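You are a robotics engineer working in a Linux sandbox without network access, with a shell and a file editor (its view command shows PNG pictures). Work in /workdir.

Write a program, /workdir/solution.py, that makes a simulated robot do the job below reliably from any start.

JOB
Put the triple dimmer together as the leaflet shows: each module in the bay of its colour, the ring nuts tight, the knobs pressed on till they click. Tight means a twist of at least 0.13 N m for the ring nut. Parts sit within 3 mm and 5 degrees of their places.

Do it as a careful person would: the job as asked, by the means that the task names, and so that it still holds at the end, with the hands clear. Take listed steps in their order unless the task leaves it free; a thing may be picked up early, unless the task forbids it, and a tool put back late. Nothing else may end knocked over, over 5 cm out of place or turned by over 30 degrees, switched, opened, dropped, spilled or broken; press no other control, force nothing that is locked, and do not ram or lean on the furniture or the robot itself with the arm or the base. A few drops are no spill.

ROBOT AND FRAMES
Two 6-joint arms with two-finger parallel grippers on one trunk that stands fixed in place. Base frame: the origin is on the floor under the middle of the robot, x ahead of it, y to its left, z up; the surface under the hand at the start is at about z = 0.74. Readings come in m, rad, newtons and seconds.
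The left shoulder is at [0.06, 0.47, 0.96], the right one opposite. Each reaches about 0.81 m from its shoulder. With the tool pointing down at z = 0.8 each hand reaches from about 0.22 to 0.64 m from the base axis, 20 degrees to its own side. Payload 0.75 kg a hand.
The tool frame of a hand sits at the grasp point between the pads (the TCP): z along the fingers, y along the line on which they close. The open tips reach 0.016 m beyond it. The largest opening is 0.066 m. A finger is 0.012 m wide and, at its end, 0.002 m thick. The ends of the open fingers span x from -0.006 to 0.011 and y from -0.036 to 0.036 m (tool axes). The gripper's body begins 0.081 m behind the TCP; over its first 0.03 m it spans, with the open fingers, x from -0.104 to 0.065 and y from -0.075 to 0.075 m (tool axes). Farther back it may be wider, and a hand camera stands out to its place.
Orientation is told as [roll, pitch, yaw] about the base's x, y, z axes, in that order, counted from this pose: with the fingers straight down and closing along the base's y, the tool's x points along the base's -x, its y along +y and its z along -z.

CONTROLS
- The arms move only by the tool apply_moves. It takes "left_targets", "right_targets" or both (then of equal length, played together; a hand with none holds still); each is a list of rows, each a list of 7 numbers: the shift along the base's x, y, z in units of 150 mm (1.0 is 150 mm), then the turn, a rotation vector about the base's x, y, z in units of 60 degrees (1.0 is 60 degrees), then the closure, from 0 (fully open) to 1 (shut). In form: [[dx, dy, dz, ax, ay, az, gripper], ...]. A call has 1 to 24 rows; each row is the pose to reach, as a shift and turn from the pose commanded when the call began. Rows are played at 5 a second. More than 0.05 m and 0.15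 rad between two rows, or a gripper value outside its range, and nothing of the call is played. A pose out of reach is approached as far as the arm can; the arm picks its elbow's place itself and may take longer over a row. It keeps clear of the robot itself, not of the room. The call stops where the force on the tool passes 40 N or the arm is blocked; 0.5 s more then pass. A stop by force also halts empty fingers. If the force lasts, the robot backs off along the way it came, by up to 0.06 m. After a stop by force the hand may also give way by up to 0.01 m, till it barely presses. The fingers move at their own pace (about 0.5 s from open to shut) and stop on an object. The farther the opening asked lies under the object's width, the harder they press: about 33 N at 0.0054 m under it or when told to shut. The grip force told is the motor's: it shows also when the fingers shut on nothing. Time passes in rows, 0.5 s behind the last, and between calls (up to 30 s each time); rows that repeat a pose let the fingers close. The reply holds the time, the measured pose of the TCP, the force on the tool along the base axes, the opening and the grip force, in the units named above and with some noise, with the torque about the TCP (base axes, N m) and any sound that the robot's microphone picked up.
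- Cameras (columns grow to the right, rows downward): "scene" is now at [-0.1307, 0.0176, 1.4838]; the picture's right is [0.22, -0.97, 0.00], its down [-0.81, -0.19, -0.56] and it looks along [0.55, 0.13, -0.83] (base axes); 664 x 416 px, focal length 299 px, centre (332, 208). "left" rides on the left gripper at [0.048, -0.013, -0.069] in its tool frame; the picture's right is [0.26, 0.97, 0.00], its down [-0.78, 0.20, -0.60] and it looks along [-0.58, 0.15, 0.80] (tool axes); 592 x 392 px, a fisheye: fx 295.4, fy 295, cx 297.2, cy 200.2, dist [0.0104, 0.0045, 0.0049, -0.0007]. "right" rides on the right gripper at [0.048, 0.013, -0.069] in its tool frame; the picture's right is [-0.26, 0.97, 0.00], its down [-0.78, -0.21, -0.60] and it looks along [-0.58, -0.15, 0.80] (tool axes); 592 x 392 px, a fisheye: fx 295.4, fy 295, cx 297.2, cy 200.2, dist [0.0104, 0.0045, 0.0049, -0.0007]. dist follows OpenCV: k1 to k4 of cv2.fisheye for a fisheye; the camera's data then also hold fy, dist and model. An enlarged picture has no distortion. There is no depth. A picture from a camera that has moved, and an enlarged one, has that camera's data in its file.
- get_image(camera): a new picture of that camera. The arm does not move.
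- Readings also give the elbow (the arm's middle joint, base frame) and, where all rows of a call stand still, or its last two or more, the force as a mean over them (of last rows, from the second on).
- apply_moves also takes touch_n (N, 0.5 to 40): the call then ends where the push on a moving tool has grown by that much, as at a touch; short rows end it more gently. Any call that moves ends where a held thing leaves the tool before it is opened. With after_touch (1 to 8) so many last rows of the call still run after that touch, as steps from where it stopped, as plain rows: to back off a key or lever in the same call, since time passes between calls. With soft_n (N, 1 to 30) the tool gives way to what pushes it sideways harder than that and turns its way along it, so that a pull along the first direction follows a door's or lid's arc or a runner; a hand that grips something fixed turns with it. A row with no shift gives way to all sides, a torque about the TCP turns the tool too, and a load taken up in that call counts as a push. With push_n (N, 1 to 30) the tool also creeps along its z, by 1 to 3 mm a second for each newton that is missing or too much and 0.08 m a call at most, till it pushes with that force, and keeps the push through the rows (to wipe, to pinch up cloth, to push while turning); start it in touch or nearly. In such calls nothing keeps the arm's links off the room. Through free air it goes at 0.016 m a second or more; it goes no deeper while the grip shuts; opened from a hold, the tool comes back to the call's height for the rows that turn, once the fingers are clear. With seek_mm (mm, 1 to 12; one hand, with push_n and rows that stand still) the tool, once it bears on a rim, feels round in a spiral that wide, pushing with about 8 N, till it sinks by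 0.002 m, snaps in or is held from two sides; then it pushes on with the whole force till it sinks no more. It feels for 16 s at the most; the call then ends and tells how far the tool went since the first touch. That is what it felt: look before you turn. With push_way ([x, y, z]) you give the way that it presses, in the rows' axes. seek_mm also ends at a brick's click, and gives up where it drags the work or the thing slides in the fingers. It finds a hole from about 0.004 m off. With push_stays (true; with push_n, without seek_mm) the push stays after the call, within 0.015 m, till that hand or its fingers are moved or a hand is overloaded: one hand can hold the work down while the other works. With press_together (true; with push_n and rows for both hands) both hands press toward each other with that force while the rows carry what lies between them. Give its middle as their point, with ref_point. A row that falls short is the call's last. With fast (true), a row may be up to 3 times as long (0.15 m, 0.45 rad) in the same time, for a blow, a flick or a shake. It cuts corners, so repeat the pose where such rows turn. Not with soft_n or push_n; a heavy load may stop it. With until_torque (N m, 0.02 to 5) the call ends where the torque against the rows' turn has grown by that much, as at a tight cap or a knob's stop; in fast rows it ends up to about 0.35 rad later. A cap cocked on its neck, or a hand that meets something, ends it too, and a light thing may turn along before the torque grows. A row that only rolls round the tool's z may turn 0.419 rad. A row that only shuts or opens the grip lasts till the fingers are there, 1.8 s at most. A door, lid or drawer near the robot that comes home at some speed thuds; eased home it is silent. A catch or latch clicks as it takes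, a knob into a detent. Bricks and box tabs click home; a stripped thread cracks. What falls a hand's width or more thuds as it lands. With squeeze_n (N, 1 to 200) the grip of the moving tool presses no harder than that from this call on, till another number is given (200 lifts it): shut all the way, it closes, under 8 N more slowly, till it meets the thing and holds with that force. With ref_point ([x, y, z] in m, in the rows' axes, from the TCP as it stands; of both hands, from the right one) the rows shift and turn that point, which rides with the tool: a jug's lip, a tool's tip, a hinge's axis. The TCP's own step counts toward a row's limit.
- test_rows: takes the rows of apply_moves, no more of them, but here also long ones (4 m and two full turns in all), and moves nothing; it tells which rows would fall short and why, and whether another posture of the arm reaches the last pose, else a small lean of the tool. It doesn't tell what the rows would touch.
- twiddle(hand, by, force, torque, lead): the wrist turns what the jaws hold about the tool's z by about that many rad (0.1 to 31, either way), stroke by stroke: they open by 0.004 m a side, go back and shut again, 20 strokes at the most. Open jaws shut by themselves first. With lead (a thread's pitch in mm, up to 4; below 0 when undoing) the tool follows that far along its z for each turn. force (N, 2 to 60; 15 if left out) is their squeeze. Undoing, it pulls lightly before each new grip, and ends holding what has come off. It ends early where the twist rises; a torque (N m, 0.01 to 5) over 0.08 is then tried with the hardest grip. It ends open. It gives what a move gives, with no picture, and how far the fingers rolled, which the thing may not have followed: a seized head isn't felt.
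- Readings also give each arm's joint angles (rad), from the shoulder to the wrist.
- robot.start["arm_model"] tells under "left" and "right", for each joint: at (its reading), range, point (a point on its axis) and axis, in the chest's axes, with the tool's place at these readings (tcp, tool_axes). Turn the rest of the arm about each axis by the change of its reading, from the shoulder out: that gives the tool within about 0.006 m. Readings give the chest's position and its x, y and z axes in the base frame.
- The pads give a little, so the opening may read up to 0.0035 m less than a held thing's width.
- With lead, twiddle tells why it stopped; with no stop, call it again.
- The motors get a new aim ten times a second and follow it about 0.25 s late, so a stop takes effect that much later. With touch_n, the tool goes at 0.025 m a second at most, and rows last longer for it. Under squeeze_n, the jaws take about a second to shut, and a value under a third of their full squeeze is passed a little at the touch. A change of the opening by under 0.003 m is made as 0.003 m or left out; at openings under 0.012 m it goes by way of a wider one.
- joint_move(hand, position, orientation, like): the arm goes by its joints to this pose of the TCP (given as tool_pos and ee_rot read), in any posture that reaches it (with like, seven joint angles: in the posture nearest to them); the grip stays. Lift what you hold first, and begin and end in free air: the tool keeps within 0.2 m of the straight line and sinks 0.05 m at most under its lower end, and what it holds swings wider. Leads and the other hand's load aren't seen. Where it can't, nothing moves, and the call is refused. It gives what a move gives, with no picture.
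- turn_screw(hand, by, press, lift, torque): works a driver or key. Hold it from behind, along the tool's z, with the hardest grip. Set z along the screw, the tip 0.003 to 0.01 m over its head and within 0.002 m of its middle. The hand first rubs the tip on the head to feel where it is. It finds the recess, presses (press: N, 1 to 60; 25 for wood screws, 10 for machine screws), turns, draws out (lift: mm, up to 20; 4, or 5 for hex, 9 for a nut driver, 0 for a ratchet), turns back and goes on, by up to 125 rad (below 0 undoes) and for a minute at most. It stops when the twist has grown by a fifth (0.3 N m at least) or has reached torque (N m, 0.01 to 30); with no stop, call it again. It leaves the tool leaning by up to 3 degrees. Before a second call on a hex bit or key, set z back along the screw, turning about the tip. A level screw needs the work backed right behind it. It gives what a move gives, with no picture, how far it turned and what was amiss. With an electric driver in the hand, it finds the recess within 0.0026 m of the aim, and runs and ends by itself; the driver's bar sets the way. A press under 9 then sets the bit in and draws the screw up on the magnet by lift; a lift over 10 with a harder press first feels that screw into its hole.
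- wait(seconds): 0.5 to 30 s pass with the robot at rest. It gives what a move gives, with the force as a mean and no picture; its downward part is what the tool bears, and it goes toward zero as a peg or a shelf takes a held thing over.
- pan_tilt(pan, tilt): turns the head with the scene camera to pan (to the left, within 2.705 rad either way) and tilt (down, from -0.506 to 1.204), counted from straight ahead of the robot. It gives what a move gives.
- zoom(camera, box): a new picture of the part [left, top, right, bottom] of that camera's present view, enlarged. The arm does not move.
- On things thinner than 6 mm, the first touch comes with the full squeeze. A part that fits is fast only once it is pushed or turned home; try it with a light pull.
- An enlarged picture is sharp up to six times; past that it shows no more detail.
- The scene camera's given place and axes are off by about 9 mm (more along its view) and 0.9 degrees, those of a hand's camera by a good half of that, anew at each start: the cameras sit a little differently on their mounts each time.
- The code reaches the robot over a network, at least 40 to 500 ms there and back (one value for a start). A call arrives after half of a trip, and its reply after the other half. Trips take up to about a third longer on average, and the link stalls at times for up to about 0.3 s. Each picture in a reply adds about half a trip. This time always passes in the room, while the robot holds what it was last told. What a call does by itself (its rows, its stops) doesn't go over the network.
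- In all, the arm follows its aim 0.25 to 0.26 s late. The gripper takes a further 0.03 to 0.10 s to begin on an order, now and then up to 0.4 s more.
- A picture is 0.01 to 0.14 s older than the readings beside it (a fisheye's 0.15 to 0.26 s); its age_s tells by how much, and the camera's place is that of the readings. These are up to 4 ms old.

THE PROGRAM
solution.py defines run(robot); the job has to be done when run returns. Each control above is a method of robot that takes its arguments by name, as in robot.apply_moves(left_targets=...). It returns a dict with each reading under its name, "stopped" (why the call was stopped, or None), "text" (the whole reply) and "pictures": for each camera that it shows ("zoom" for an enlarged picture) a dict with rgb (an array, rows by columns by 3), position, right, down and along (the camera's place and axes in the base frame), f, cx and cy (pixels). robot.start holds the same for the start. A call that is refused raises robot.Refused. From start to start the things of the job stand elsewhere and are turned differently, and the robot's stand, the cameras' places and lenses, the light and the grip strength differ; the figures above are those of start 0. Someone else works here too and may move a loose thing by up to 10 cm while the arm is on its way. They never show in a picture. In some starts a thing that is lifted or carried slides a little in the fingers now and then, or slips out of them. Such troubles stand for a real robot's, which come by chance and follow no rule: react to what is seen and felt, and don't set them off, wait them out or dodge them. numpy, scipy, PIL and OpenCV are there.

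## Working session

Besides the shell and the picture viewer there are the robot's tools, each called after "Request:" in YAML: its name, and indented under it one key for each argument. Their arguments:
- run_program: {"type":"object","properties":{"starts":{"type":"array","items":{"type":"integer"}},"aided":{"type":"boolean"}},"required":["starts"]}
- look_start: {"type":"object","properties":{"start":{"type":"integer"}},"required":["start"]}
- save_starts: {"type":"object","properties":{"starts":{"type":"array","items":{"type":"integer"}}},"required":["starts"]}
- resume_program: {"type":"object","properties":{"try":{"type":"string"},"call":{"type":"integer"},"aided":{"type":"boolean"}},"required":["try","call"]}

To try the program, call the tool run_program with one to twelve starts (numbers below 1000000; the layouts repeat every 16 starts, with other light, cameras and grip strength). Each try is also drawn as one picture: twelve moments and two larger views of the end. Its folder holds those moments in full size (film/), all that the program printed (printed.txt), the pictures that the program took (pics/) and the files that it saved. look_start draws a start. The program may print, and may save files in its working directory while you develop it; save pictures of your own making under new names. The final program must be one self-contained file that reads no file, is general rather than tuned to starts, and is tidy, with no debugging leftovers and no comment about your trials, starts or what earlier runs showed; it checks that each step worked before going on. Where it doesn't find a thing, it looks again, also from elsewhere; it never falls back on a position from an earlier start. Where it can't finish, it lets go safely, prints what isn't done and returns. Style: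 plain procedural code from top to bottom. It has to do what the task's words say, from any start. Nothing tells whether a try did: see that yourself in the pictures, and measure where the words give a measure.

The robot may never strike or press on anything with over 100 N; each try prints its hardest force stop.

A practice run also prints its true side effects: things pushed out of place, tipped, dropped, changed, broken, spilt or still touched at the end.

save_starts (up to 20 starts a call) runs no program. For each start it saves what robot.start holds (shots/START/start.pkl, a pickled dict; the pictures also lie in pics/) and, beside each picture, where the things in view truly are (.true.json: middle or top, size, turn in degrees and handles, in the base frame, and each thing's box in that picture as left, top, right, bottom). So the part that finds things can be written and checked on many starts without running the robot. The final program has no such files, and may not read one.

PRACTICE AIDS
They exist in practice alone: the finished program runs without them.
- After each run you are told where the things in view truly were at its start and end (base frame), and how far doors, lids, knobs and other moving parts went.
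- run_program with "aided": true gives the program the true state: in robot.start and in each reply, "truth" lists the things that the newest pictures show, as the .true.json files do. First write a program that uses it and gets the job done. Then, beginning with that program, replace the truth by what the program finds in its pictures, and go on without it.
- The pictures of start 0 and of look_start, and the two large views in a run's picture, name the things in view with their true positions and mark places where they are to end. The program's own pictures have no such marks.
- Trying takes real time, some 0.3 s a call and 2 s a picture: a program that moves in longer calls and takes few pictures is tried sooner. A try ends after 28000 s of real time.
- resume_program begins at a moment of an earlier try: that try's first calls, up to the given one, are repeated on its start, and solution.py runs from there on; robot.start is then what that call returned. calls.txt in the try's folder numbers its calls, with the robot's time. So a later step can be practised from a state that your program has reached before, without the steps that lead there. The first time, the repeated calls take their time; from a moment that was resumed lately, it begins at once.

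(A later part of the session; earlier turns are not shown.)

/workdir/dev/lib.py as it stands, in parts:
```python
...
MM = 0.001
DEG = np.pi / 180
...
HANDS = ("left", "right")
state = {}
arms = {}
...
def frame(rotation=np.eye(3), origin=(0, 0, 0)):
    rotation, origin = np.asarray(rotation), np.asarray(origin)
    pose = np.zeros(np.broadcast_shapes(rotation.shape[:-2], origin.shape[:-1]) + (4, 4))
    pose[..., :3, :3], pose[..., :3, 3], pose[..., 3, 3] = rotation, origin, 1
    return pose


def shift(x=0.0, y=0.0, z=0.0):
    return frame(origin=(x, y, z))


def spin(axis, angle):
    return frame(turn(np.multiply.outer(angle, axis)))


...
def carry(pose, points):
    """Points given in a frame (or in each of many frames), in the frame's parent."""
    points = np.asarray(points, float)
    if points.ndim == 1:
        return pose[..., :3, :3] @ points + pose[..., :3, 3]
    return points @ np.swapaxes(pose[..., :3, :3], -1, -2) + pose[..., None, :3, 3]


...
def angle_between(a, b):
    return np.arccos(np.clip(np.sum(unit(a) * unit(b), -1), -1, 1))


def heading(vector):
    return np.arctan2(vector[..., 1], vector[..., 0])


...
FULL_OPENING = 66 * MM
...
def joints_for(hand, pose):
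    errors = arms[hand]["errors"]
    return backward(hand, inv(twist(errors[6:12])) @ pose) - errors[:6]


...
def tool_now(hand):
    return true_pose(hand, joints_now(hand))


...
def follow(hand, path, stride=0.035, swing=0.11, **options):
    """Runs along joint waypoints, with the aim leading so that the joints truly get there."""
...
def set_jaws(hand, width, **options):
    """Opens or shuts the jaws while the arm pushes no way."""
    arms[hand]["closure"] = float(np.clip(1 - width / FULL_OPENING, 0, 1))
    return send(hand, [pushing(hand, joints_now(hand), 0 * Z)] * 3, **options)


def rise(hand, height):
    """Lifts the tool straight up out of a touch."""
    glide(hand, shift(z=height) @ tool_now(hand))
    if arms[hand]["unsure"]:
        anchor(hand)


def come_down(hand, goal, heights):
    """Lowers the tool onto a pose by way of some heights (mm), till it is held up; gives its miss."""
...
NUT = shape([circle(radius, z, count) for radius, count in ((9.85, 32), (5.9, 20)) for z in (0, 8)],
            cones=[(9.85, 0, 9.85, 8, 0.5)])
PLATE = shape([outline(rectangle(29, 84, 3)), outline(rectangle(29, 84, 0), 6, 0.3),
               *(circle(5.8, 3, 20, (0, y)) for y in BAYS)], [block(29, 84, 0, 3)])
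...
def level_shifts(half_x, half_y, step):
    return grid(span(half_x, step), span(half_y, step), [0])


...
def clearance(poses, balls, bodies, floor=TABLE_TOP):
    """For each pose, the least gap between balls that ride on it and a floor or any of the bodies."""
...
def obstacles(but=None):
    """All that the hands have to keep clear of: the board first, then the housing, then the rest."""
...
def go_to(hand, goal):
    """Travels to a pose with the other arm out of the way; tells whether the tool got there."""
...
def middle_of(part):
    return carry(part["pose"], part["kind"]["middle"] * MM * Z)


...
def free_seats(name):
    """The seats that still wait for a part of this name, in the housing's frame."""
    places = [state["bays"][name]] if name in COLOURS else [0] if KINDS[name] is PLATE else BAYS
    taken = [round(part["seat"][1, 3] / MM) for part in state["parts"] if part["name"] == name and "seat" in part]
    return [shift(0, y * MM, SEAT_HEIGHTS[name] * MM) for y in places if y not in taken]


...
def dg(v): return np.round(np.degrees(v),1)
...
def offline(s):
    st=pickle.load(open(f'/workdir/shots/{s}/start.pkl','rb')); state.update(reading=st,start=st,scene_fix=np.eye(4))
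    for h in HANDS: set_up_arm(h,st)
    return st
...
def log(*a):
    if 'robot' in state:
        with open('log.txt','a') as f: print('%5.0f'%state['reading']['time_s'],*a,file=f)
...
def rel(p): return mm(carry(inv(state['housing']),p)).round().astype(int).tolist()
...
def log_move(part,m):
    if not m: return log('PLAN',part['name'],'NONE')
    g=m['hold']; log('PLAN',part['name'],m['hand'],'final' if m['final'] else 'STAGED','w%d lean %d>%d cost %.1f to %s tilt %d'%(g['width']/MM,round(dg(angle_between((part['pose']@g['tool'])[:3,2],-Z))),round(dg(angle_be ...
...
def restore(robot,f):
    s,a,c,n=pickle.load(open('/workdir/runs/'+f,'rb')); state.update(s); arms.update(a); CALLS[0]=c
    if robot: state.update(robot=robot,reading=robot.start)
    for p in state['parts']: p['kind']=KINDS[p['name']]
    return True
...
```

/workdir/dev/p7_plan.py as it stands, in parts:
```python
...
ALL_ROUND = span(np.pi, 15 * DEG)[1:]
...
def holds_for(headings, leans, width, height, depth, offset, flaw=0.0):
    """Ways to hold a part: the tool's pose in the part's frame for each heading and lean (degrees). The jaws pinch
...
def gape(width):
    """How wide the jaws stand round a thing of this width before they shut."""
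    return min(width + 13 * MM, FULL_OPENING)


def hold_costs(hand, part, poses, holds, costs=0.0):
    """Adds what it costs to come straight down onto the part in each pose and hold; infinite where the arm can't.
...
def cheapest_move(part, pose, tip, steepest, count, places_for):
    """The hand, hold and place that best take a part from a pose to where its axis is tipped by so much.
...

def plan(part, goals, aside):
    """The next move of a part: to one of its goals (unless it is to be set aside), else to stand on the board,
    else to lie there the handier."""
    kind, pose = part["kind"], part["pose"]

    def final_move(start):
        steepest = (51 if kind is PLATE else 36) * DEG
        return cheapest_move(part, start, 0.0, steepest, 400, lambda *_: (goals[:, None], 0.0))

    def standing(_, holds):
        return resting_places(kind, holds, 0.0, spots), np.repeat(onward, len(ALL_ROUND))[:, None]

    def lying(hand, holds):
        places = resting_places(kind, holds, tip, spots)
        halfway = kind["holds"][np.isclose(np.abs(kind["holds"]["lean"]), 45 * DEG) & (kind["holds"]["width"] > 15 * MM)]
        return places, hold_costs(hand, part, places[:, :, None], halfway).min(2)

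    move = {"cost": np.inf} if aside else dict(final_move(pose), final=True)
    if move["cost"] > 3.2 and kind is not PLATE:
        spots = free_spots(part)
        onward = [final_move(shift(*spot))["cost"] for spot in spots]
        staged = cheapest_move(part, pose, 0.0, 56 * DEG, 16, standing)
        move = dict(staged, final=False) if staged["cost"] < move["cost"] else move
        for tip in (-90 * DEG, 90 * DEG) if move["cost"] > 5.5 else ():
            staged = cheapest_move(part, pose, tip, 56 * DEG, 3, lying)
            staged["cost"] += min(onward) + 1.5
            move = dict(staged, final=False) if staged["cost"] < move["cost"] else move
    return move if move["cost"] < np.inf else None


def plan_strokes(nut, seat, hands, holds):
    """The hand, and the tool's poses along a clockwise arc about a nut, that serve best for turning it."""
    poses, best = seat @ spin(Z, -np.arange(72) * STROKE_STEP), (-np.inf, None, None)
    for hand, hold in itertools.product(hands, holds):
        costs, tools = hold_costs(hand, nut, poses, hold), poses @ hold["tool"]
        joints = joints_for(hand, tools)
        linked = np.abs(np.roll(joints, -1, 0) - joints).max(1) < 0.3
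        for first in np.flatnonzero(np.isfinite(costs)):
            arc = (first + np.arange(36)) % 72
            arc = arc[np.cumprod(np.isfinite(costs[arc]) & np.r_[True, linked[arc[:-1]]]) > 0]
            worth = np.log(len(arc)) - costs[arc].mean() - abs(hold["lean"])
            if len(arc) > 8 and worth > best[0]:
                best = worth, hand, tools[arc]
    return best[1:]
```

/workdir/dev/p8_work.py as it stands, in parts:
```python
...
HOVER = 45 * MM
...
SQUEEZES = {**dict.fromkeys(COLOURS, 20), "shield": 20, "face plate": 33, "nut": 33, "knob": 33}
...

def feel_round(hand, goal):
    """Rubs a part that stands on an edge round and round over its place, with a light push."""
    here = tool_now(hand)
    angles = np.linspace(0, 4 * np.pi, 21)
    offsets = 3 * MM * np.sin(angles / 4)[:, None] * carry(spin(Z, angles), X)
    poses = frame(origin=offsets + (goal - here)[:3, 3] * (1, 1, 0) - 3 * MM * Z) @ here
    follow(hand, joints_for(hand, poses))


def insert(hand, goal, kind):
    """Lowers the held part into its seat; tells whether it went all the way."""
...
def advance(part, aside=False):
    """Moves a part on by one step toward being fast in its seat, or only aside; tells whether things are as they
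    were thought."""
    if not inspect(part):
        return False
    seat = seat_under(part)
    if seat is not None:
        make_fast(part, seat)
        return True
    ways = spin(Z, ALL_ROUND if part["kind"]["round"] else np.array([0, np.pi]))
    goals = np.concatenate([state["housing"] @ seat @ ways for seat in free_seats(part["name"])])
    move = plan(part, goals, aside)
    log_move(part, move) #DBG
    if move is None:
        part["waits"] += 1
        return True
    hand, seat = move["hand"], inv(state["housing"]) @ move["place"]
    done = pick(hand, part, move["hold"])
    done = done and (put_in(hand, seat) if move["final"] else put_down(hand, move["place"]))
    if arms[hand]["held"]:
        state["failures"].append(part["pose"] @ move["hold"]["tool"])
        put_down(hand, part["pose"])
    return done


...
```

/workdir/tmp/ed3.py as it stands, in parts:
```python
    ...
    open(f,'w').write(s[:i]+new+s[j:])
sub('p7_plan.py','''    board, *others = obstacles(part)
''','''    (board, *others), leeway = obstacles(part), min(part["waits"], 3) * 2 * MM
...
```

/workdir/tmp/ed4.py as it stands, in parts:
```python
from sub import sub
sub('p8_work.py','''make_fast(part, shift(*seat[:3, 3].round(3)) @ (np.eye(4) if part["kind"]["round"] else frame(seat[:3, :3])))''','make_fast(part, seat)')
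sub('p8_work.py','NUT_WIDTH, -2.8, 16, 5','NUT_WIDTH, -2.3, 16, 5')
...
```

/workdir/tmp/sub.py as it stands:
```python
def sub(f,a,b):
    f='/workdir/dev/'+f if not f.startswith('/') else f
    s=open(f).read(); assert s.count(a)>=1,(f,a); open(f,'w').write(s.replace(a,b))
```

```bash
cd /workdir && cat dev/p3*.py dev/p5*.py dev/dbg.py
```

```text
# ---------------------------------------------------------------- pictures

# From red, green and blue to brightness and two colour balances, which shadows change less.
TONES = np.float32([[0.3, 1.5, 0], [0.5, -1.5, 1.5], [0.2, 0, -1.5]])


def project(picture, points):
    """Pixels of points given in the base frame."""
    x, y, z = np.moveaxis(carry(inv(picture["pose"]), points), -1, 0)
    if picture.get("model") == "fisheye":
        radius = np.hypot(x, y) + 1e-9
        angle = np.arctan2(radius, z)
        scale = angle * np.polyval([*picture["dist"][::-1], 1], angle**2) / radius
    else:
        scale = 1 / np.maximum(z, 1e-4)
    return np.stack([picture["cx"] + picture["f"] * x * scale,
                     picture["cy"] + picture.get("fy", picture["f"]) * y * scale], -1) - 0.5


def onto_level(picture, pixels, z):
    """Where the rays through pixels of an undistorted picture meet a level plane."""
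    flat = (np.asarray(pixels) + 0.5 - (picture["cx"], picture["cy"])) / picture["f"]
    rays = np.concatenate([flat, np.ones_like(flat[..., :1])], -1) @ picture["pose"][:3, :3].T
    eye = picture["pose"][:3, 3]
    return eye + rays * (z - eye[2]) / np.minimum(rays[..., 2:], -1e-3)


def within(picture, pixels, margin=4):
    rows, columns = picture["rgb"].shape[:2]
    return np.all((pixels > margin) & (pixels < (columns - margin, rows - margin)), -1)


def sample(image, pixels):
    flat = np.resize(pixels.astype(np.float32), (pixels.size // 2048 + 1, 1024, 2))
    values = cv2.remap(image, flat, None, cv2.INTER_LINEAR, borderMode=cv2.BORDER_REPLICATE)
    return values.reshape(flat.size // 2, -1)[:pixels.size // 2].reshape(*pixels.shape[:-1], -1)


def locate_camera(picture):
    """Sets the picture's true camera pose, and the fingers that stand in its view."""
    camera = picture["camera"]
    if camera == "scene":
        picture.update(pose=state["scene_fix"] @ camera_pose(picture), screens=[])
        return picture
    tool = true_pose(camera, picture["joints"])
    picture.update(tool=tool, pose=tool @ eye_mount(camera),
                   screens=[(tool @ shift(y=side * picture["opening"] / 2), [planes], -1.0 * MM)
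                            for side, planes in FINGER_SOLIDS.items()])
    return picture


def develop(picture, camera):
    picture = dict(picture, camera=camera)
    picture["smooth"] = cv2.GaussianBlur(picture["rgb"].astype(np.float32), (0, 0), 0.7) + 16
    if camera in HANDS:
        picture["joints"] = backward(camera, camera_pose(picture) @ inv(arms[camera]["mount"]))
        picture["opening"] = opening(camera)
    return locate_camera(picture)


def take_picture(camera):
    return develop(command("get_image", camera=camera)["pictures"][camera], camera)


def take_close_up(camera, point, radius):
    """An enlarged picture of a ball about a point."""
    view = dict(state["start"]["pictures"][camera])
    view["pose"] = tool_now(camera) @ eye_mount(camera) if camera in HANDS else state["scene_pose"]
    size = np.array(view["rgb"].shape[1::-1])
    half = np.clip(view["f"] * radius / norm(point - view["pose"][:3, 3]), 40, size[1] / 2 - 1)
    middle = np.clip(project(view, point), half, size - half)
    box = np.r_[middle - half, middle + half].round().astype(int).tolist()
    return develop(command("zoom", camera=camera, box=box)["pictures"]["zoom"], camera)


def colour_balance(picture):
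    """For each pixel, the logarithms of red over green, of green, and of blue over green."""
    if "balance" not in picture:
        logs = np.log(cv2.GaussianBlur(picture["rgb"].astype(np.float32), (0, 0), 1.2) + 4)
        picture["balance"] = logs - logs[..., 1:2] * np.float32([1, 0, 1])
    return picture["balance"]


def white_of(picture, housing):
    pixels = project(picture, carry(housing, grid((-26, 26), span(80, 5), [29]) * MM))
    return np.median(sample(colour_balance(picture), pixels[within(picture, pixels)]), 0)


def colour_mask(picture, name):
    red, light, blue = np.moveaxis(colour_balance(picture) - state["white", picture["camera"]], -1, 0)
    if name == "nut":
        tint = np.hypot(red, blue)
        size = int(6 * MM * picture["f"] / (picture["pose"][2, 3] - TABLE_TOP)) * 2 + 1
        around = cv2.medianBlur((tint[::4, ::4] * 255).clip(0, 100).astype(np.uint8), size)
        return tint < 0.65 * cv2.resize(around, tint.shape[::-1]) / 255 - 0.03
    return {"red": (red > 0.6) & (blue > -0.5), "green": (red < -0.25) & (blue < -0.1),
            "blue": (blue > 0.25) & (red < -0.15), "knob": (blue < -0.62) & (red > -0.1),
            "shield": (light < -0.35) & (np.abs(red + 0.02) < 0.08) & (np.abs(blue - 0.09) < 0.13),
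            "face plate": (light > -0.2) & (red < 0.08) | (blue + red < -0.23) & (red > -0.1),
            "cloth": (red < 0.09) & (light < -0.4)}[name]


def colour_share(picture, name, points):
    """For each group of points, the share that the picture shows in the colour of a part."""
    return sample(colour_mask(picture, name).astype(np.float32), project(picture, points)).mean((-2, -1))


def bay_colours(picture):
    """The bay of each colour, from the patches on the housing's floor and front."""
    spots = np.vstack([grid(span(14, 4), span(8, 4), [3]), grid([-29], span(8, 4), (14, 17, 20))])
    points = carry(state["housing"], (spots + np.outer(BAYS, Y)[:, None]) * MM)
    votes = {name: colour_share(picture, name, points) for name in COLOURS}
    order = max(itertools.permutations(COLOURS), key=lambda names: sum(votes[it][k] for k, it in enumerate(names)))
    return dict(zip(order, BAYS))


# ---------------------------------------------------------------- fitting shapes to pictures

def hidden(points, eye, pose, solids, skin):
    """Which points lie behind convex bodies, thinned by skin, as seen from the eye."""
    points, eye = carry(inv(pose), points), carry(inv(pose), eye)
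    result = np.zeros(len(points), bool)
    for planes in solids:
        near = points @ planes[:, :3].T + planes[:, 3] + skin
        rate = eye @ planes[:, :3].T + planes[:, 3] + skin - near
        cut = -near / np.where(np.abs(rate) < 1e-12, 1e-12, rate)
        result |= np.where(rate < 0, cut, 0).max(1).clip(0) < np.where(rate >= 0, cut, 1).min(1).clip(None, 1)
    return result


def in_view(picture, points, more=()):
    """Which points lie within a picture and behind neither its screens nor some more."""
    shown = within(picture, project(picture, points))
    for screen in [*more, *picture["screens"]]:
        shown[shown] = ~hidden(points[shown], picture["pose"][:3, 3], *screen)
    return shown


def seen_edges(picture, model, pose):
    """The edge samples of a model, outlines of its cones included, that the picture can show."""
    local = carry(inv(pose), picture["pose"][:3, 3]) / MM
    edges = [model["edges"]]
    for r0, z0, r1, z1, weight in model["cones"]:
        cosine = (r0 + (r1 - r0) * (local[2] - z0) / (z1 - z0)) / (norm(local[:2]) + 1e-9)
        for angle in heading(local) + np.array([-1, 1]) * np.arccos(cosine) if abs(cosine) < 1 else []:
            out = np.array([np.cos(angle), np.sin(angle), 0])
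            edges.append(line(r0 * out + z0 * Z, r1 * out + z1 * Z, 2, weight))
    edges = np.vstack(edges)
    return edges[in_view(picture, carry(pose, edges[:, :3]), [(pose, model["solids"], 0.1 * MM)])]


def edge_pixels(picture, edges, pose):
    """Pixels of edge samples and the edges' normals in the picture."""
    pixels = project(picture, carry(pose, edges[:, :3]))
    along = unit(project(picture, carry(pose, edges[:, :3] + 1e-4 * edges[:, 3:6])) - pixels)
    return pixels, along[:, ::-1] * (-1, 1)


def edge_maps(picture, scale):
    """For eight directions, how strongly an edge of that direction shows about each pixel."""
    if ("maps", scale) not in picture:
        small = cv2.resize(picture["smooth"], None, fx=1 / scale, fy=1 / scale, interpolation=cv2.INTER_AREA)
        tones = np.log(small) @ TONES
        dx, dy = cv2.Sobel(tones, -1, 1, 0) / 4, cv2.Sobel(tones, -1, 0, 1) / 4
        steps = [norm(dx * np.cos(a) + dy * np.sin(a), axis=2) for a in np.arange(8) * np.pi / 8]
        maps = [np.tanh(np.maximum(steps[k] - steps[k - 4] - 0.02, 0) / 0.15) for k in range(8)]
        picture["maps", scale] = np.array([cv2.GaussianBlur(cv2.dilate(m, np.ones((2, 2)), anchor=(0, 0)), (0, 0), 0.7)
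                                           for m in maps], np.float32)
    return picture["maps", scale]


def sweep(pictures, model, poses, shifts, cell, keep):
    """Tries each pose at each shift against the pictures' edges, blurred to a cell's size; gives the best few."""
    scales = [max(1, round(cell * it["f"] / norm(poses[0][:3, 3] - it["pose"][:3, 3]))) for it in pictures]
    found = []
    for pose in poses:
        scores, total = np.zeros(len(shifts)), 4
        for picture, scale in zip(pictures, scales):
            maps, edges = edge_maps(picture, scale), seen_edges(picture, model, pose)
            edges = edges[np.linspace(0, len(edges) - 1, min(len(edges), 80)).astype(int)]
            bins = np.round(heading(edge_pixels(picture, edges, pose)[1]) / (np.pi / 8)).astype(int) % 8
            pixels = project(picture, carry(pose, edges[:, :3]) + shifts[:, None])
            cells = np.clip((pixels + 0.5) / scale - 0.5, 0, np.array(maps.shape[:0:-1]) - 1).astype(int)
            scores += maps[bins, cells[..., 1], cells[..., 0]] * within(picture, pixels) @ edges[:, 6]
            total += edges[:, 6].sum()
        found.append((scores.max() / total, shift(*shifts[scores.argmax()]) @ pose))
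    return [pose for _, pose in sorted(found, key=lambda item: -item[0])[:keep]]


def find_edges(picture, pixels, normals, reach):
    """For each pixel, how far along its normal the likeliest edge lies, and how clear it is."""
    steps = np.arange(-reach - 1.5, reach + 1.6, 0.5)
    across, along = normals[:, None, None], normals[:, None, None, ::-1] * (1, -1)
    patch = pixels[:, None, None] + steps[:, None, None] * across + np.array([[-1.5], [0], [1.5]]) * along
    profile = sample(picture["smooth"], patch).mean(2)
    profile = profile / profile.mean(1, keepdims=True) @ TONES
    contrast = norm(profile[:, 4:] - profile[:, :-4], axis=2)
    before, middle, after, steps = contrast[:, :-2], contrast[:, 1:-1], contrast[:, 2:], steps[3:-3]
    merit = (middle >= after) * (middle > before) * np.tanh(middle / 0.2) * np.exp(-(steps / reach) ** 2)
    at = np.arange(len(pixels)), merit.argmax(1)
    fine = (before - after)[at] / np.minimum((before - 2 * middle + after)[at], -1e-9)
    return steps[at[1]] + np.clip(fine / 4, -0.5, 0.5), np.tanh((middle[at] / 0.1) ** 2) * (merit[at] > 0)


def refine(pictures, model, pose, spread, reaches=(6, 4, 3, 2, 2, 1.5), prior=None, pivot=None):
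    """Draws a pose onto the pictures' edges. spread: how far it may shift and turn from the prior, in a pivot's axes."""
    prior = pose if prior is None else prior
    into = np.eye(4) if pivot is None else inv(pivot) @ prior
    nudges = [twist(step) for step in np.eye(6) * 1e-5]
    levers = np.array([untwist(into @ nudge @ inv(into)) / spread for nudge in nudges]) / 1e-5
    stiffness = levers @ levers.T
    for reach in reaches:
        rows, misses, clear, weights = [], [], [], []
        for picture in pictures:
            edges = seen_edges(picture, model, pose)
            if len(edges) < 8:
                continue
            pixels, normals = edge_pixels(picture, edges, pose)
            offsets, clarity = find_edges(picture, pixels, normals, reach)
            moved = project(picture, carry(pose @ nudges, edges[:, :3])) - pixels
            rows.append((moved * normals).sum(2).T / 1e-5)
            misses.append(offsets), clear.append(clarity), weights.append(edges[:, 6])
        if not rows:
            return {"pose": pose, "quality": 0.0, "merit": -np.inf}
        rows, misses, clear, weights = map(np.concatenate, (rows, misses, clear, weights))
        step, pull = np.zeros(6), stiffness @ untwist(inv(prior) @ pose)
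        for _ in range(4):
            trust = clear * weights / (1 + ((misses - rows @ step) / (0.3 * reach)) ** 2)
            sureness = rows.T @ (rows * trust[:, None])
            step = np.linalg.solve(sureness + stiffness, rows.T @ (trust * misses) - pull)
        pose = pose @ twist(step)
    support = clear * weights * np.exp(-((misses - rows @ step) / 1.2) ** 2)
    return {"pose": pose, "quality": support.sum() / (weights.sum() + 4), "sureness": sureness,
            "merit": support.sum() - 0.4 * weights.sum()}


def best_fit(pictures, model, poses, spread, **options):
    fits = [refine(pictures, model, pose, spread, **options) for pose in poses]
    return max(fits, key=lambda fit: fit["quality"], default={"pose": None, "quality": 0.0})


def level_shifts(half_x, half_y, step):
    return grid(span(half_x, step), span(half_y, step), [0])


def view_shifts(picture, half, step):
    return level_shifts(half, half, step) @ picture["pose"][:3, :3].T


# ---------------------------------------------------------------- the bench and the arms' calibration

BOARD = shape([outline(rectangle(*BOARD_HALF, 0, BOARD_MIDDLE), 10),
               outline(rectangle(*BOARD_HALF, -12, BOARD_MIDDLE), 10, 0.5), HOUSING["edges"][::2]],
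              [block(*BOARD_HALF, -12, 0, BOARD_MIDDLE), *HOUSING["solids"]])
ON_LEVEL = [0.02, 0.02, 1e-5, 1e-5, 1e-5, 0.1]
ERROR_SPREAD = np.r_[[0.015] * 3, [0.05] * 3, 0.025, 0.025, 0.005, 0.003, 0.003, 0.03, [0.006] * 3, [0.01] * 3]


def scene_overview():
    picture = take_picture("scene")
    state["scene_pose"] = picture["pose"]
    return picture


def find_housing():
    """The housing's pose, which from here on anchors the frame for the cameras and the arms."""
    for pan in (None, 0.0, 0.4, -0.4):
        if pan is not None:
            command("pan_tilt", pan=pan, tilt=0.95)
        overview = scene_overview()
        poses = [shift(0.47, 0, BOARD_TOP) @ spin(Z, yaw) for yaw in span(30 * DEG, 5 * DEG)]
        for guess in sweep([overview], HOUSING, poses, level_shifts(0.2, 0.28, 0.003), 0.003, 2):
            close = take_close_up("scene", guess[:3, 3], 0.085)
            poses = [guess @ spin(Z, yaw) for yaw in span(6 * DEG, 1.5 * DEG)]
            poses = sweep([close], HOUSING, poses, level_shifts(0.012, 0.012, 0.001), 0.0012, 3)
            fit = best_fit([close], HOUSING, poses, [0.02, 0.02, 0.01, 0.015, 0.015, 0.1])
            if fit["quality"] > 0.65:
                seen = refine([overview, close], BOARD, fit["pose"], [0.01] * 3 + [0.015] * 3, (3, 2, 2, 1.5))["pose"]
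                ray = seen[:3, 3] - close["pose"][:3, 3]
                housing = shift(*seen[:3, 3] + ray * (BOARD_TOP - seen[2, 3]) / ray[2]) @ spin(Z, heading(seen[:3, 0]))
                state["scene_fix"] = housing @ inv(seen) @ state["scene_fix"]
                state["scene_pose"] = locate_camera(overview)["pose"]
                return housing, overview, locate_camera(close)
    return None, None, None


def calibration_views(hand, count):
    """Joint angles from which the hand's camera sees the housing, as unlike each other as may be."""
    target = carry(state["housing"], (0, 0, 0.02))
    angles = grid(span(np.pi, 20 * DEG), span(40 * DEG, 20 * DEG), span(25 * DEG, 25 * DEG), (0.19, 0.26))
    tools = attitude(*angles[:, :3].T)
    eyes = tools @ arms[hand]["mount"]
    sight = carry(eyes, unit(np.array([0, -0.3, 1]))) - eyes[:, :3, 3]
    tools[:, :3, 3] = target - angles[:, 3:] * sight - eyes[:, :3, 3]
    joints = joints_for(hand, tools)
    good = (joint_margin(joints) > 0.05) & (sight[:, 2] < -0.6) & (tools[:, 2, 3] > TRAVEL_FLOOR + 0.035)
    joints = joints[good][clearance(tools[good], hand_balls(FULL_OPENING), obstacles()) > 0.035]
    weights = np.array([2, 1, 1, 1, 1, 0.4])
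    chosen = [joints[norm((joints - joints_now(hand)) * weights, axis=1).argmin()]]
    while len(chosen) < count:
        chosen.append(joints[norm((joints[:, None] - chosen) * weights, axis=2).min(1).argmax()])
    order = [chosen.pop(0)]
    while chosen:
        order.append(chosen.pop(np.abs(chosen - order[-1]).max(1).argmin()))
    return order


def solve_errors(hand, sightings):
    """Joint offsets, the arm's foot and the camera's seat that best explain the sightings."""
    joints, seen, sureness = map(np.array, zip(*sightings))
    noise = inv(sureness + np.eye(6)) + np.diag([2e-4] * 3 + [1e-3] * 3) ** 2
    whiten = np.swapaxes(np.linalg.cholesky(inv(noise)), 1, 2)

    def misfit(errors):
        gaps = inv(true_pose(hand, joints, errors) @ eye_mount(hand, errors) @ seen) @ state["housing"]
        gaps = np.c_[gaps[:, :3, 3], turn_vector(gaps[:, :3, :3])]
        return np.r_[errors / ERROR_SPREAD, (whiten @ gaps[..., None]).ravel()]

    result = least_squares(misfit, arms[hand]["errors"], loss="soft_l1", x_scale=ERROR_SPREAD)
    arms[hand]["errors"] = result.x
    return norm(result.fun[len(ERROR_SPREAD):].reshape(-1, 6), axis=1)


def calibrate(hand):
    """Learns where this arm's tool and camera truly are, from looks at the empty housing."""
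    housing, sightings, whites = state["housing"], [], []
    for joints in calibration_views(hand, 10):
        go_to(hand, true_pose(hand, joints))
        doubt = (0.2, 0.14, 0.1, 0.06)[min(len(sightings), 3)]
        picture = take_close_up(hand, carry(housing, (0, 0, 0.02)), 0.09 + 0.2 * doubt)
        ray = housing[:3, 3] - picture["pose"][:3, 3]
        poses = [shift(*ray * share) @ housing @ spin(Z, yaw)
                 for share in span(doubt / 2, 0.03) for yaw in span(doubt / 2, 0.035)]
        guesses = sweep([picture], HOUSING, poses, view_shifts(picture, doubt * norm(ray), 0.0015), 0.0015, 4)
        fit = best_fit([picture], HOUSING, guesses, [0.03] * 3 + [0.1] * 3, reaches=(8, 6, 4, 3, 2, 2, 1.5))
        note("calibration", picture, HOUSING, fit) #DBG
        if fit["quality"] > 0.7:
            whites.append(white_of(picture, fit["pose"]))
            sightings.append((picture["joints"], inv(picture["pose"]) @ fit["pose"], fit["sureness"]))
            misfits = solve_errors(hand, sightings)
    if len(sightings) < 5:
        return False
    state["white", hand] = np.median(whites, 0)
    log("calibrated", hand, len(sightings), np.round(misfits, 1)) #DBG
    solve_errors(hand, [sighting for sighting, misfit in zip(sightings, misfits) if misfit < 3 * np.median(misfits)])
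    return True




np.set_printoptions(precision=4, suppress=True, linewidth=170)
import pickle, time
def mm(v): return np.round(np.asarray(v)*1000,1)
def dg(v): return np.round(np.degrees(v),1)
def draw(p,model,pose,sc=1,col=(0,255,0),im=None):
    if im is None: im=cv2.resize(p['rgb'][:,:,::-1].copy(),None,fx=sc,fy=sc,interpolation=cv2.INTER_CUBIC)
    E=seen_edges(p,model,pose)
    for q in project(p,carry(pose,E[:,:3])):
        cv2.circle(im,tuple(np.round(((q+.5)*sc-.5)*16).astype(int)),14,col,-1,cv2.LINE_AA,4)
    return im
def slim(p): return {k:v for k,v in p.items() if k!='smooth' and not isinstance(k,tuple)}
def retone(p):
    q=develop(dict(p,camera='scene'),'scene'); return dict(p,smooth=q['smooth'])
def tile(ims,cols,name='/workdir/tmp/m.png',w=None):
    if w: ims=[cv2.resize(i,(w,int(round(w*i.shape[0]/i.shape[1]))),interpolation=cv2.INTER_AREA) for i in ims]
    H=max(i.shape[0] for i in ims); W=max(i.shape[1] for i in ims)
    ims=[cv2.copyMakeBorder(i,0,H-i.shape[0],0,W-i.shape[1],0) for i in ims]
    while len(ims)%cols: ims.append(ims[0]*0)
    cv2.imwrite(name,np.vstack([np.hstack(ims[i:i+cols]) for i in range(0,len(ims),cols)]))
def label(im,t,y=14): cv2.putText(im,t,(3,y),0,.5,(0,255,255),1,cv2.LINE_AA); return im
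def offline(s):
    st=pickle.load(open(f'/workdir/shots/{s}/start.pkl','rb')); state.update(reading=st,start=st,scene_fix=np.eye(4))
    for h in HANDS: set_up_arm(h,st)
    return st
NOTES=[0]; CALLS=[0]; STEP=[0]
import os
def log(*a):
    if 'robot' in state:
        with open('log.txt','a') as f: print('%5.0f'%state['reading']['time_s'],*a,file=f)
def note(tag,p,model=None,fit=None,prior=None,quiet=False,**kw):
    if 'robot' not in state: return
    n=NOTES[0]; NOTES[0]+=1; os.makedirs('n',exist_ok=True)
    rec=dict(tag=tag,pic=slim(p),fit=fit,prior=prior,truth=state['reading'].get('truth'),errors={h:arms[h]['errors'] for h in HANDS},housing=state.get('housing'),**kw)
    rec['pic'].pop('balance',None); rec['pic']['rgb']=cv2.imencode('.png',p['rgb'])[1]
    pickle.dump(rec,open('n/%03d.pkl'%n,'wb'))
    im=p['rgb'][:,:,::-1].copy()
    if fit and fit.get('pose') is not None: im=draw(p,model,fit['pose'])
    for m,pose in kw.get('more',[]): draw(p,m,pose,im=im)
    cv2.imwrite('n/%03d.jpg'%n,label(im,'%d %s %s'%(n,tag,'%.2f'%fit['quality'] if fit else '')))
    d=''
    if prior is not None and fit and fit['pose'] is not None:
        d='%s %s'%(mm(fit['pose'][:3,3]-prior[:3,3]),dg(turn_vector(fit['pose'][:3,:3]@prior[:3,:3].T)))
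    if not quiet and tag!='calibration': log('   #%d'%n,tag,'q %.2f'%fit['quality'] if fit else '',d)
def load(f):
    r=pickle.load(open(f,'rb')); r['pic']['rgb']=cv2.imdecode(r['pic']['rgb'],1); r['pic']=retone(r['pic']); return r
def rel(p): return mm(carry(inv(state['housing']),p)).round().astype(int).tolist()
def log_parts(pictures):
    n=NOTES[0]
    for p in pictures: note('survey',p,quiet=True,more=[(q['kind'],q['pose']) for q in state['parts']])
    log('parts #%d'%n,'; '.join('%s %s %d'%(q['name'],rel(middle_of(q)),dg(angle_between(q['pose'][:3,2],Z))) for q in state['parts'] if 'seat' not in q))
def log_fits(part,pictures,fits,rivals):
    n=NOTES[0]
    for p in pictures: note('inspect '+part['name'],p,part['kind'],fits[0],part['pose'],quiet=True)
    c=carry(fits[0]['pose'],part['kind']['middle']*MM*Z)
    log('inspect #%d'%n,part['name'],pictures[0]['camera'],len(pictures),'q %.2f merit %.0f rival %.0f'%(fits[0]['quality'],fits[0]['merit'],max(rivals,default=-99)),'at',mm(carry(inv(state['housing']),c)),'moved',mm(c-middle_of(part)),'tilt',dg(angle_between(fits[0]['pose'][:3,2],Z)))
def log_move(part,m):
    if not m: return log('PLAN',part['name'],'NONE')
    g=m['hold']; log('PLAN',part['name'],m['hand'],'final' if m['final'] else 'STAGED','w%d lean %d>%d cost %.1f to %s tilt %d'%(g['width']/MM,round(dg(angle_between((part['pose']@g['tool'])[:3,2],-Z))),round(dg(angle_between((m['place']@g['tool'])[:3,2],-Z))),m['cost'],rel(m['place'][:3,3]),dg(angle_between(m['place'][:3,2],Z))))
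def log_stroke(hand,seat,start,r):
    T=tool_now(hand); tip=lambda T:mm((carry(T,FINGER[:2]*MM)[:,2].min())-BOARD_TOP-.035)
    log('  stroke %.2f'%-turn_vector(T[:3,:3]@start[:3,:3].T)[2],'tips',tip(start),tip(T),'axis',mm(carry(inv(start),seat[:3,3]))[:2],mm(carry(inv(T),seat[:3,3]))[:2],'tq %.2f'%(np.dot(r[hand+'_torque'],-Z)),'Fz',r[hand+'_contact_force'][2],'w',mm(opening(hand)),(r['stopped'] or '')[:60])
_command=command
def command(name,**a):
    r=_command(name,**a); CALLS[0]+=1
    if r.get('stopped') and 'torque' not in r['stopped']: log('STOP',name,r['stopped'][:150])
    for l in r['text'].splitlines():
        if l.startswith('heard') or 'short' in l or 'reach' in l: log('SAID',l[:200])
    return r
def truth_now():
    if 'truth' not in state['start'] : return
    if 'TH' not in state:
        T=state['start']['truth']; hs=[np.array(t['centre'])-(0,0,.015) for t in T if 'housing' in t['name']]+[np.array(t['centre'])+(.035,.225,-.0105) for t in T if 'shield' in t['name']]
        state['TH']=np.r_[hs[0][:2],.752]
    T=command('get_image',camera='scene')['truth']
    log('TRUTH','; '.join('%s %s %s/%s'%(t['name'].replace(' dimmer module','').replace('brass ','').replace('ring ',''),mm(t['centre']-state['TH']).round().astype(int).tolist(),t['yaw'],t['tilt']) for t in T if t['name'].split()[-1] not in('leaflet','t-shirt','board') and abs(t['centre'][0]-state['TH'][0])<.03 and abs(t['centre'][1]-state['TH'][1])<.09))
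def log_step():
    truth_now(); os.makedirs('ck',exist_ok=True); STEP[0]+=1
    keep=dict((k,v) for k,v in state.items() if k not in('robot','reading'))
    keep['parts']=[{k:v for k,v in p.items() if k!='kind'} for p in state['parts']]
    pickle.dump((keep,arms,CALLS[0],NOTES[0]),open('ck/%d.pkl'%CALLS[0],'wb')); log('CK calls',CALLS[0],'cpu %.0f'%time.process_time())
def log_end():
    truth_now(); log('END calls',CALLS[0],'cpu %.0f'%time.process_time())
def restore(robot,f):
    s,a,c,n=pickle.load(open('/workdir/runs/'+f,'rb')); state.update(s); arms.update(a); CALLS[0]=c
    if robot: state.update(robot=robot,reading=robot.start)
    for p in state['parts']: p['kind']=KINDS[p['name']]
    return True
def said(r): return [l for l in r['text'].split('\n') if not l.startswith(('left','right','time_s','chest','head'))]
_run=run
def run(robot):
    global set_up_arm,prepare
    if robot.start['time_s']>5:
        set_up_arm=lambda *a:None; prepare=lambda:restore(robot,open('/workdir/tmp/resume.txt').read().strip())
    _run(robot)
```

```bash
cd /workdir && cat tmp/sub.py && cat tmp/pl9.py && cat dev/lib.sh && python3 - <<'EOF'
import sys; sys.path.insert(0,'tmp')
from sub import sub
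sub('p7_plan.py','''    return min(width + 13 * MM, FULL_OPENING)
''','''    return min(width + 13 * MM, FULL_OPENING) if width else 0.0
''')
sub('p7_plan.py','''def plan(part, goals, aside):
    """The next move of a part: to one of its goals (unless it is to be set aside), else to stand on the board,
    else to lie there the handier."""
    kind, pose = part["kind"], part["pose"]

    def final_move(start):
        steepest = (51 if kind is PLATE else 36) * DEG
        return cheapest_move(part, start, 0.0, steepest, 400, lambda *_: (goals[:, None], 0.0))

''','''def final_move(part, pose, goals):
    steepest = (51 if part["kind"] is PLATE else 36) * DEG
    return cheapest_move(part, pose, 0.0, steepest, 400, lambda *_: (goals[:, None], 0.0))


def plan(part, goals, aside):
    """The next move of a part: to one of its goals (unless it is to be set aside), else to stand on the board,
    else to lie there the handier."""
    kind, pose = part["kind"], part["pose"]

''')
sub('p7_plan.py','dict(final_move(pose), final=True)','dict(final_move(part, pose, goals), final=True)')
sub('p7_plan.py','[final_move(shift(*spot))["cost"] for spot in spots]','[final_move(part, shift(*spot), goals)["cost"] for spot in spots]')
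sub('p7_plan.py','''def plan_strokes(''','''def plan_drag(part, goals):
    """The hand, and the tool's poses along a way, by which shut fingertips best draw a flat part into the open."""
    kind, middle, best = part["kind"], middle_of(part), (np.inf, None, None)
    holds = holds_for(ALL_ROUND, range(0, 56, 5), 0, 0, 16, 5)
    ends = carry(state["housing"], level_shifts(0.12, 0.18, 0.02) + (0.01, 0.07, kind["middle"] * MM))
    tracks = np.linspace(middle, ends[np.abs(norm(ends - middle, axis=1) - 0.11) < 0.08], 7, axis=1)
    flat = spin(Z, heading(part["pose"][:3, 1]) - 90 * DEG) @ shift(z=-kind["middle"] * MM)
    poses = frame(origin=tracks) @ flat
    room = clearance(poses, np.multiply(kind["balls"], MM), obstacles(part)[1:], 0)
    costs = 300 * (-room[:, 1:]).clip(0).mean(1) + 60 * (0.03 - room[:, -1]).clip(0)
    costs += 5 * norm(tracks[:, -1] - middle, axis=1)
    for index in np.argsort(costs)[:40:2]:
        places = frame(origin=tracks[index])
        onward = costs[index] + min(final_move(part, poses[index, -1], goals)["cost"], 10)
        for hand in HANDS:
            totals = onward + hold_costs(hand, part, places[:, None], holds).mean(0)
            if totals.min() < best[0]:
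                best = totals.min(), hand, places @ holds[totals.argmin()]["tool"]
    return best[1:]


def plan_strokes(''')
sub('p8_work.py','''def feel_round(''','''def drag(part, goals):
    """Draws a plate or a nut into the open, with the shut fingertips in its hole; tells whether there was a way to."""
    flat = (part["kind"] is PLATE or part["kind"] is NUT) and part["pose"][2, 2] > 0.4
    hand, track = plan_drag(part, goals) if flat else (None, None)
    if hand is None:
        return False
    log("DRAG", part["name"], hand, rel(track[0][:3, 3]), rel(track[-1][:3, 3]), "lean", dg(angle_between(track[0][:3, 2], -Z))) #DBG
    set_jaws(hand, 0, squeeze_n=SQUEEZES[part["name"]])
    if go_to(hand, shift(z=HOVER) @ track[0]):
        come_down(hand, track[0], (22, 8, 3, -4))
        if not arms[hand]["unsure"]:
            follow(hand, joints_for(hand, shift(z=-4 * MM) @ track), stride=0.008)
        log("  dragged", rel(tool_now(hand)[:3, 3]), state["reading"][hand + "_contact_force"]) #DBG
        rise(hand, HOVER)
    return True


def feel_round(''')
sub('p8_work.py','''    log_move(part, move) #DBG
    if move is None:
''','''    log_move(part, move) #DBG
    balked = sum(norm(failed[:3, 3] - middle_of(part)) < 0.025 for failed in state["failures"]) > 1
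    if (balked or move is None and not aside) and drag(part, goals):
        return False
    if move is None:
''')
EOF
dev/lib.sh
```

```text
def sub(f,a,b):
    f='/workdir/dev/'+f if not f.startswith('/') else f
    s=open(f).read(); assert s.count(a)>=1,(f,a); open(f,'w').write(s.replace(a,b))
import sys; sys.path.insert(0,'/workdir/tmp')
from pl1 import *
import glob
for s in range(16):
    if not os.path.exists(f'/workdir/tmp/scene{s}.pkl'): continue
    H=scene(s); t0=time.time(); out=[]
    for part in state['parts']:
        if part['kind']['round'] and hemmed_in(part):
            goals=np.concatenate([H@seat@spin(Z,ALL_ROUND) for seat in free_seats(part['name'])]); m=plan(part,goals,True)
            out.append((part['name'],rel(middle_of(part)),m and (m['hand'],round(m['cost'],1),rel(m['place'][:3,3]),dg(m['hold']['lean']),dg(angle_between(m['place'][:3,2],Z)))))
    print(s,out,'%.1fs'%(time.time()-t0))
#!/bin/bash
cd /workdir; cat dev/p[0-9]_*.py dev/dbg.py | grep -v '#FIN$' > dev/lib.py
```

```bash
cd /workdir && cat > tmp/dr1.py <<'EOF'
import sys; sys.path.insert(0,'/workdir/dev')
from lib import *
import glob
for f in ['030_start70/ck/319.pkl','030_start65/ck/233.pkl','030_start71/ck/247.pkl']:
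    s=int(f.split('start')[1].split('/')[0])
    offline(s%16) if os.path.exists(f'/workdir/shots/{s%16}/start.pkl') else None
    restore(None,f)
    print(f,[(p['name'],rel(middle_of(p)),dg(angle_between(p['pose'][:3,2],Z)),dg(heading(p['pose'][:3,1])-heading(state['housing'][:3,1]))) for p in state['parts'] if 'seat' not in p])
    for part in state['parts']:
        if part['kind'] is PLATE and 'seat' not in part:
            part['waits']=0
            goals=np.concatenate([state['housing']@seat@spin(Z,np.array([0,np.pi])) for seat in free_seats(part['name'])])
            t=time.time(); m=plan(part,goals,False); print(part['name'],'plan',m and m['cost'],time.time()-t)
            t=time.time(); hand,track=plan_drag(part,goals)
            print('  drag',hand,None if hand is None else (rel(track[0][:3,3]),rel(track[-1][:3,3]),dg(angle_between(track[0][:3,2],-Z))),time.time()-t)
EOF
python3 tmp/dr1.py; grep -h "inspect\|PLAN" runs/030_start71/log.txt | tail -8;  grep -h "inspect\|PLAN" runs/030_start65/log.txt | tail -5
```

```text
030_start70/ck/319.pkl [('shield', [-68, 0, 3], np.float64(5.4), np.float64(2.0)), ('face plate', [68, -226, 8], np.float64(0.2), np.float64(-0.2)), ('knob', [-20, 139, 13], np.float64(1.6), np.float64(0.2)), ('knob', [-167, 217, -1], np.float64(91.7), np.float64(-181.5)), ('knob', [49, 246, 14], np.float64(4.0), np.float64(0.2)), ('nut', [-19, 180, 4], np.float64(0.6), np.float64(0.1)), ('nut', [50, 170, 4], np.float64(0.4), np.float64(0.1)), ('nut', [58, 119, 5], np.float64(1.7), np.float64(-45.0))]
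shield plan None 0.025274991989135742
  drag left ([-68, -1, 20], [-109, -11, 18], np.float64(15.0)) 14.386629819869995
face plate plan 3.1414976431048274 0.014968156814575195
  drag right ([65, -228, 25], [108, -111, 19], np.float64(35.0)) 5.270263195037842
030_start65/ck/233.pkl [('shield', [-11, -115, 4], np.float64(6.6), np.float64(89.1)), ('face plate', [67, -226, 8], np.float64(0.3), np.float64(-0.2)), ('knob', [-128, -129, 16], np.float64(1.5), np.float64(0.1)), ('knob', [14, 158, 13], np.float64(0.8), np.float64(0.1)), ('knob', [154, -3, 13], np.float64(0.2), np.float64(0.1)), ('nut', [68, 239, 5], np.float64(0.5), np.float64(0.1)), ('nut', [134, 140, 4], np.float64(1.1), np.float64(-134.9)), ('nut', [-58, 133, 5], np.float64(0.1), np.float64(0.1))]
shield plan None 0.017945528030395508
  drag right ([-10, -114, 20], [-110, -48, 18], np.float64(10.0)) 12.294118881225586
face plate plan 1.3228290662750712 0.03217577934265137
  drag right ([67, -226, 25], [131, -110, 18], np.float64(15.0)) 8.817304372787476
030_start71/ck/247.pkl [('knob', [129, 120, 13], np.float64(0.9), np.float64(0.0)), ('knob', [77, 226, 14], np.float64(3.0), np.float64(0.1)), ('nut', [-64, 283, 4], np.float64(0.2), np.float64(0.0)), ('nut', [-104, 246, 4], np.float64(0.6), np.float64(0.0)), ('nut', [56, 105, 4], np.float64(0.9), np.float64(0.0))]
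  272 inspect #42 green left 2 q 0.71 merit 106 rival 33 at [-116.8  159.4   12.4] moved [-0.5 -0.3  1.9] tilt 0.3
  272 PLAN green right final w10 lean 25>25 cost 1.7 to [0, -50, 3] tilt 0
  325 inspect #49 shield right 2 q 0.86 merit 166 rival -99 at [ -34.8 -224.8   10. ] moved [-1.2  1.4  2.3] tilt 0.1
  325 PLAN shield right final w58 lean 5>5 cost 1.1 to [0, 0, 29] tilt 0
  386 inspect #60 shield right 2 q 0.83 merit 181 rival 33 at [ -35.  -224.6    9.6] moved [-1.3  1.5  2. ] tilt 0.9
  386 PLAN shield right final w58 lean 5>5 cost 1.1 to [0, 0, 29] tilt 0
  443 inspect #66 face plate right 2 q 0.87 merit 211 rival -99 at [  65.1 -225.1   10.3] moved [-1.7  1.2  2.2] tilt 0.5
  443 PLAN face plate right final w58 lean 5>5 cost 1.1 to [0, 0, 32] tilt 0
  842 PLAN shield NONE
  858 inspect #114 shield right 2 q 0.83 merit 170 rival -99 at [ -11.2 -114.9    4.5] moved [-0.  -0.1 -0.2] tilt 7.0
  858 PLAN shield NONE
  874 inspect #116 shield right 2 q 0.81 merit 162 rival -99 at [ -11.3 -114.7    4.7] moved [-0.1  0.2  0.2] tilt 7.2
  874 PLAN shield NONE
```

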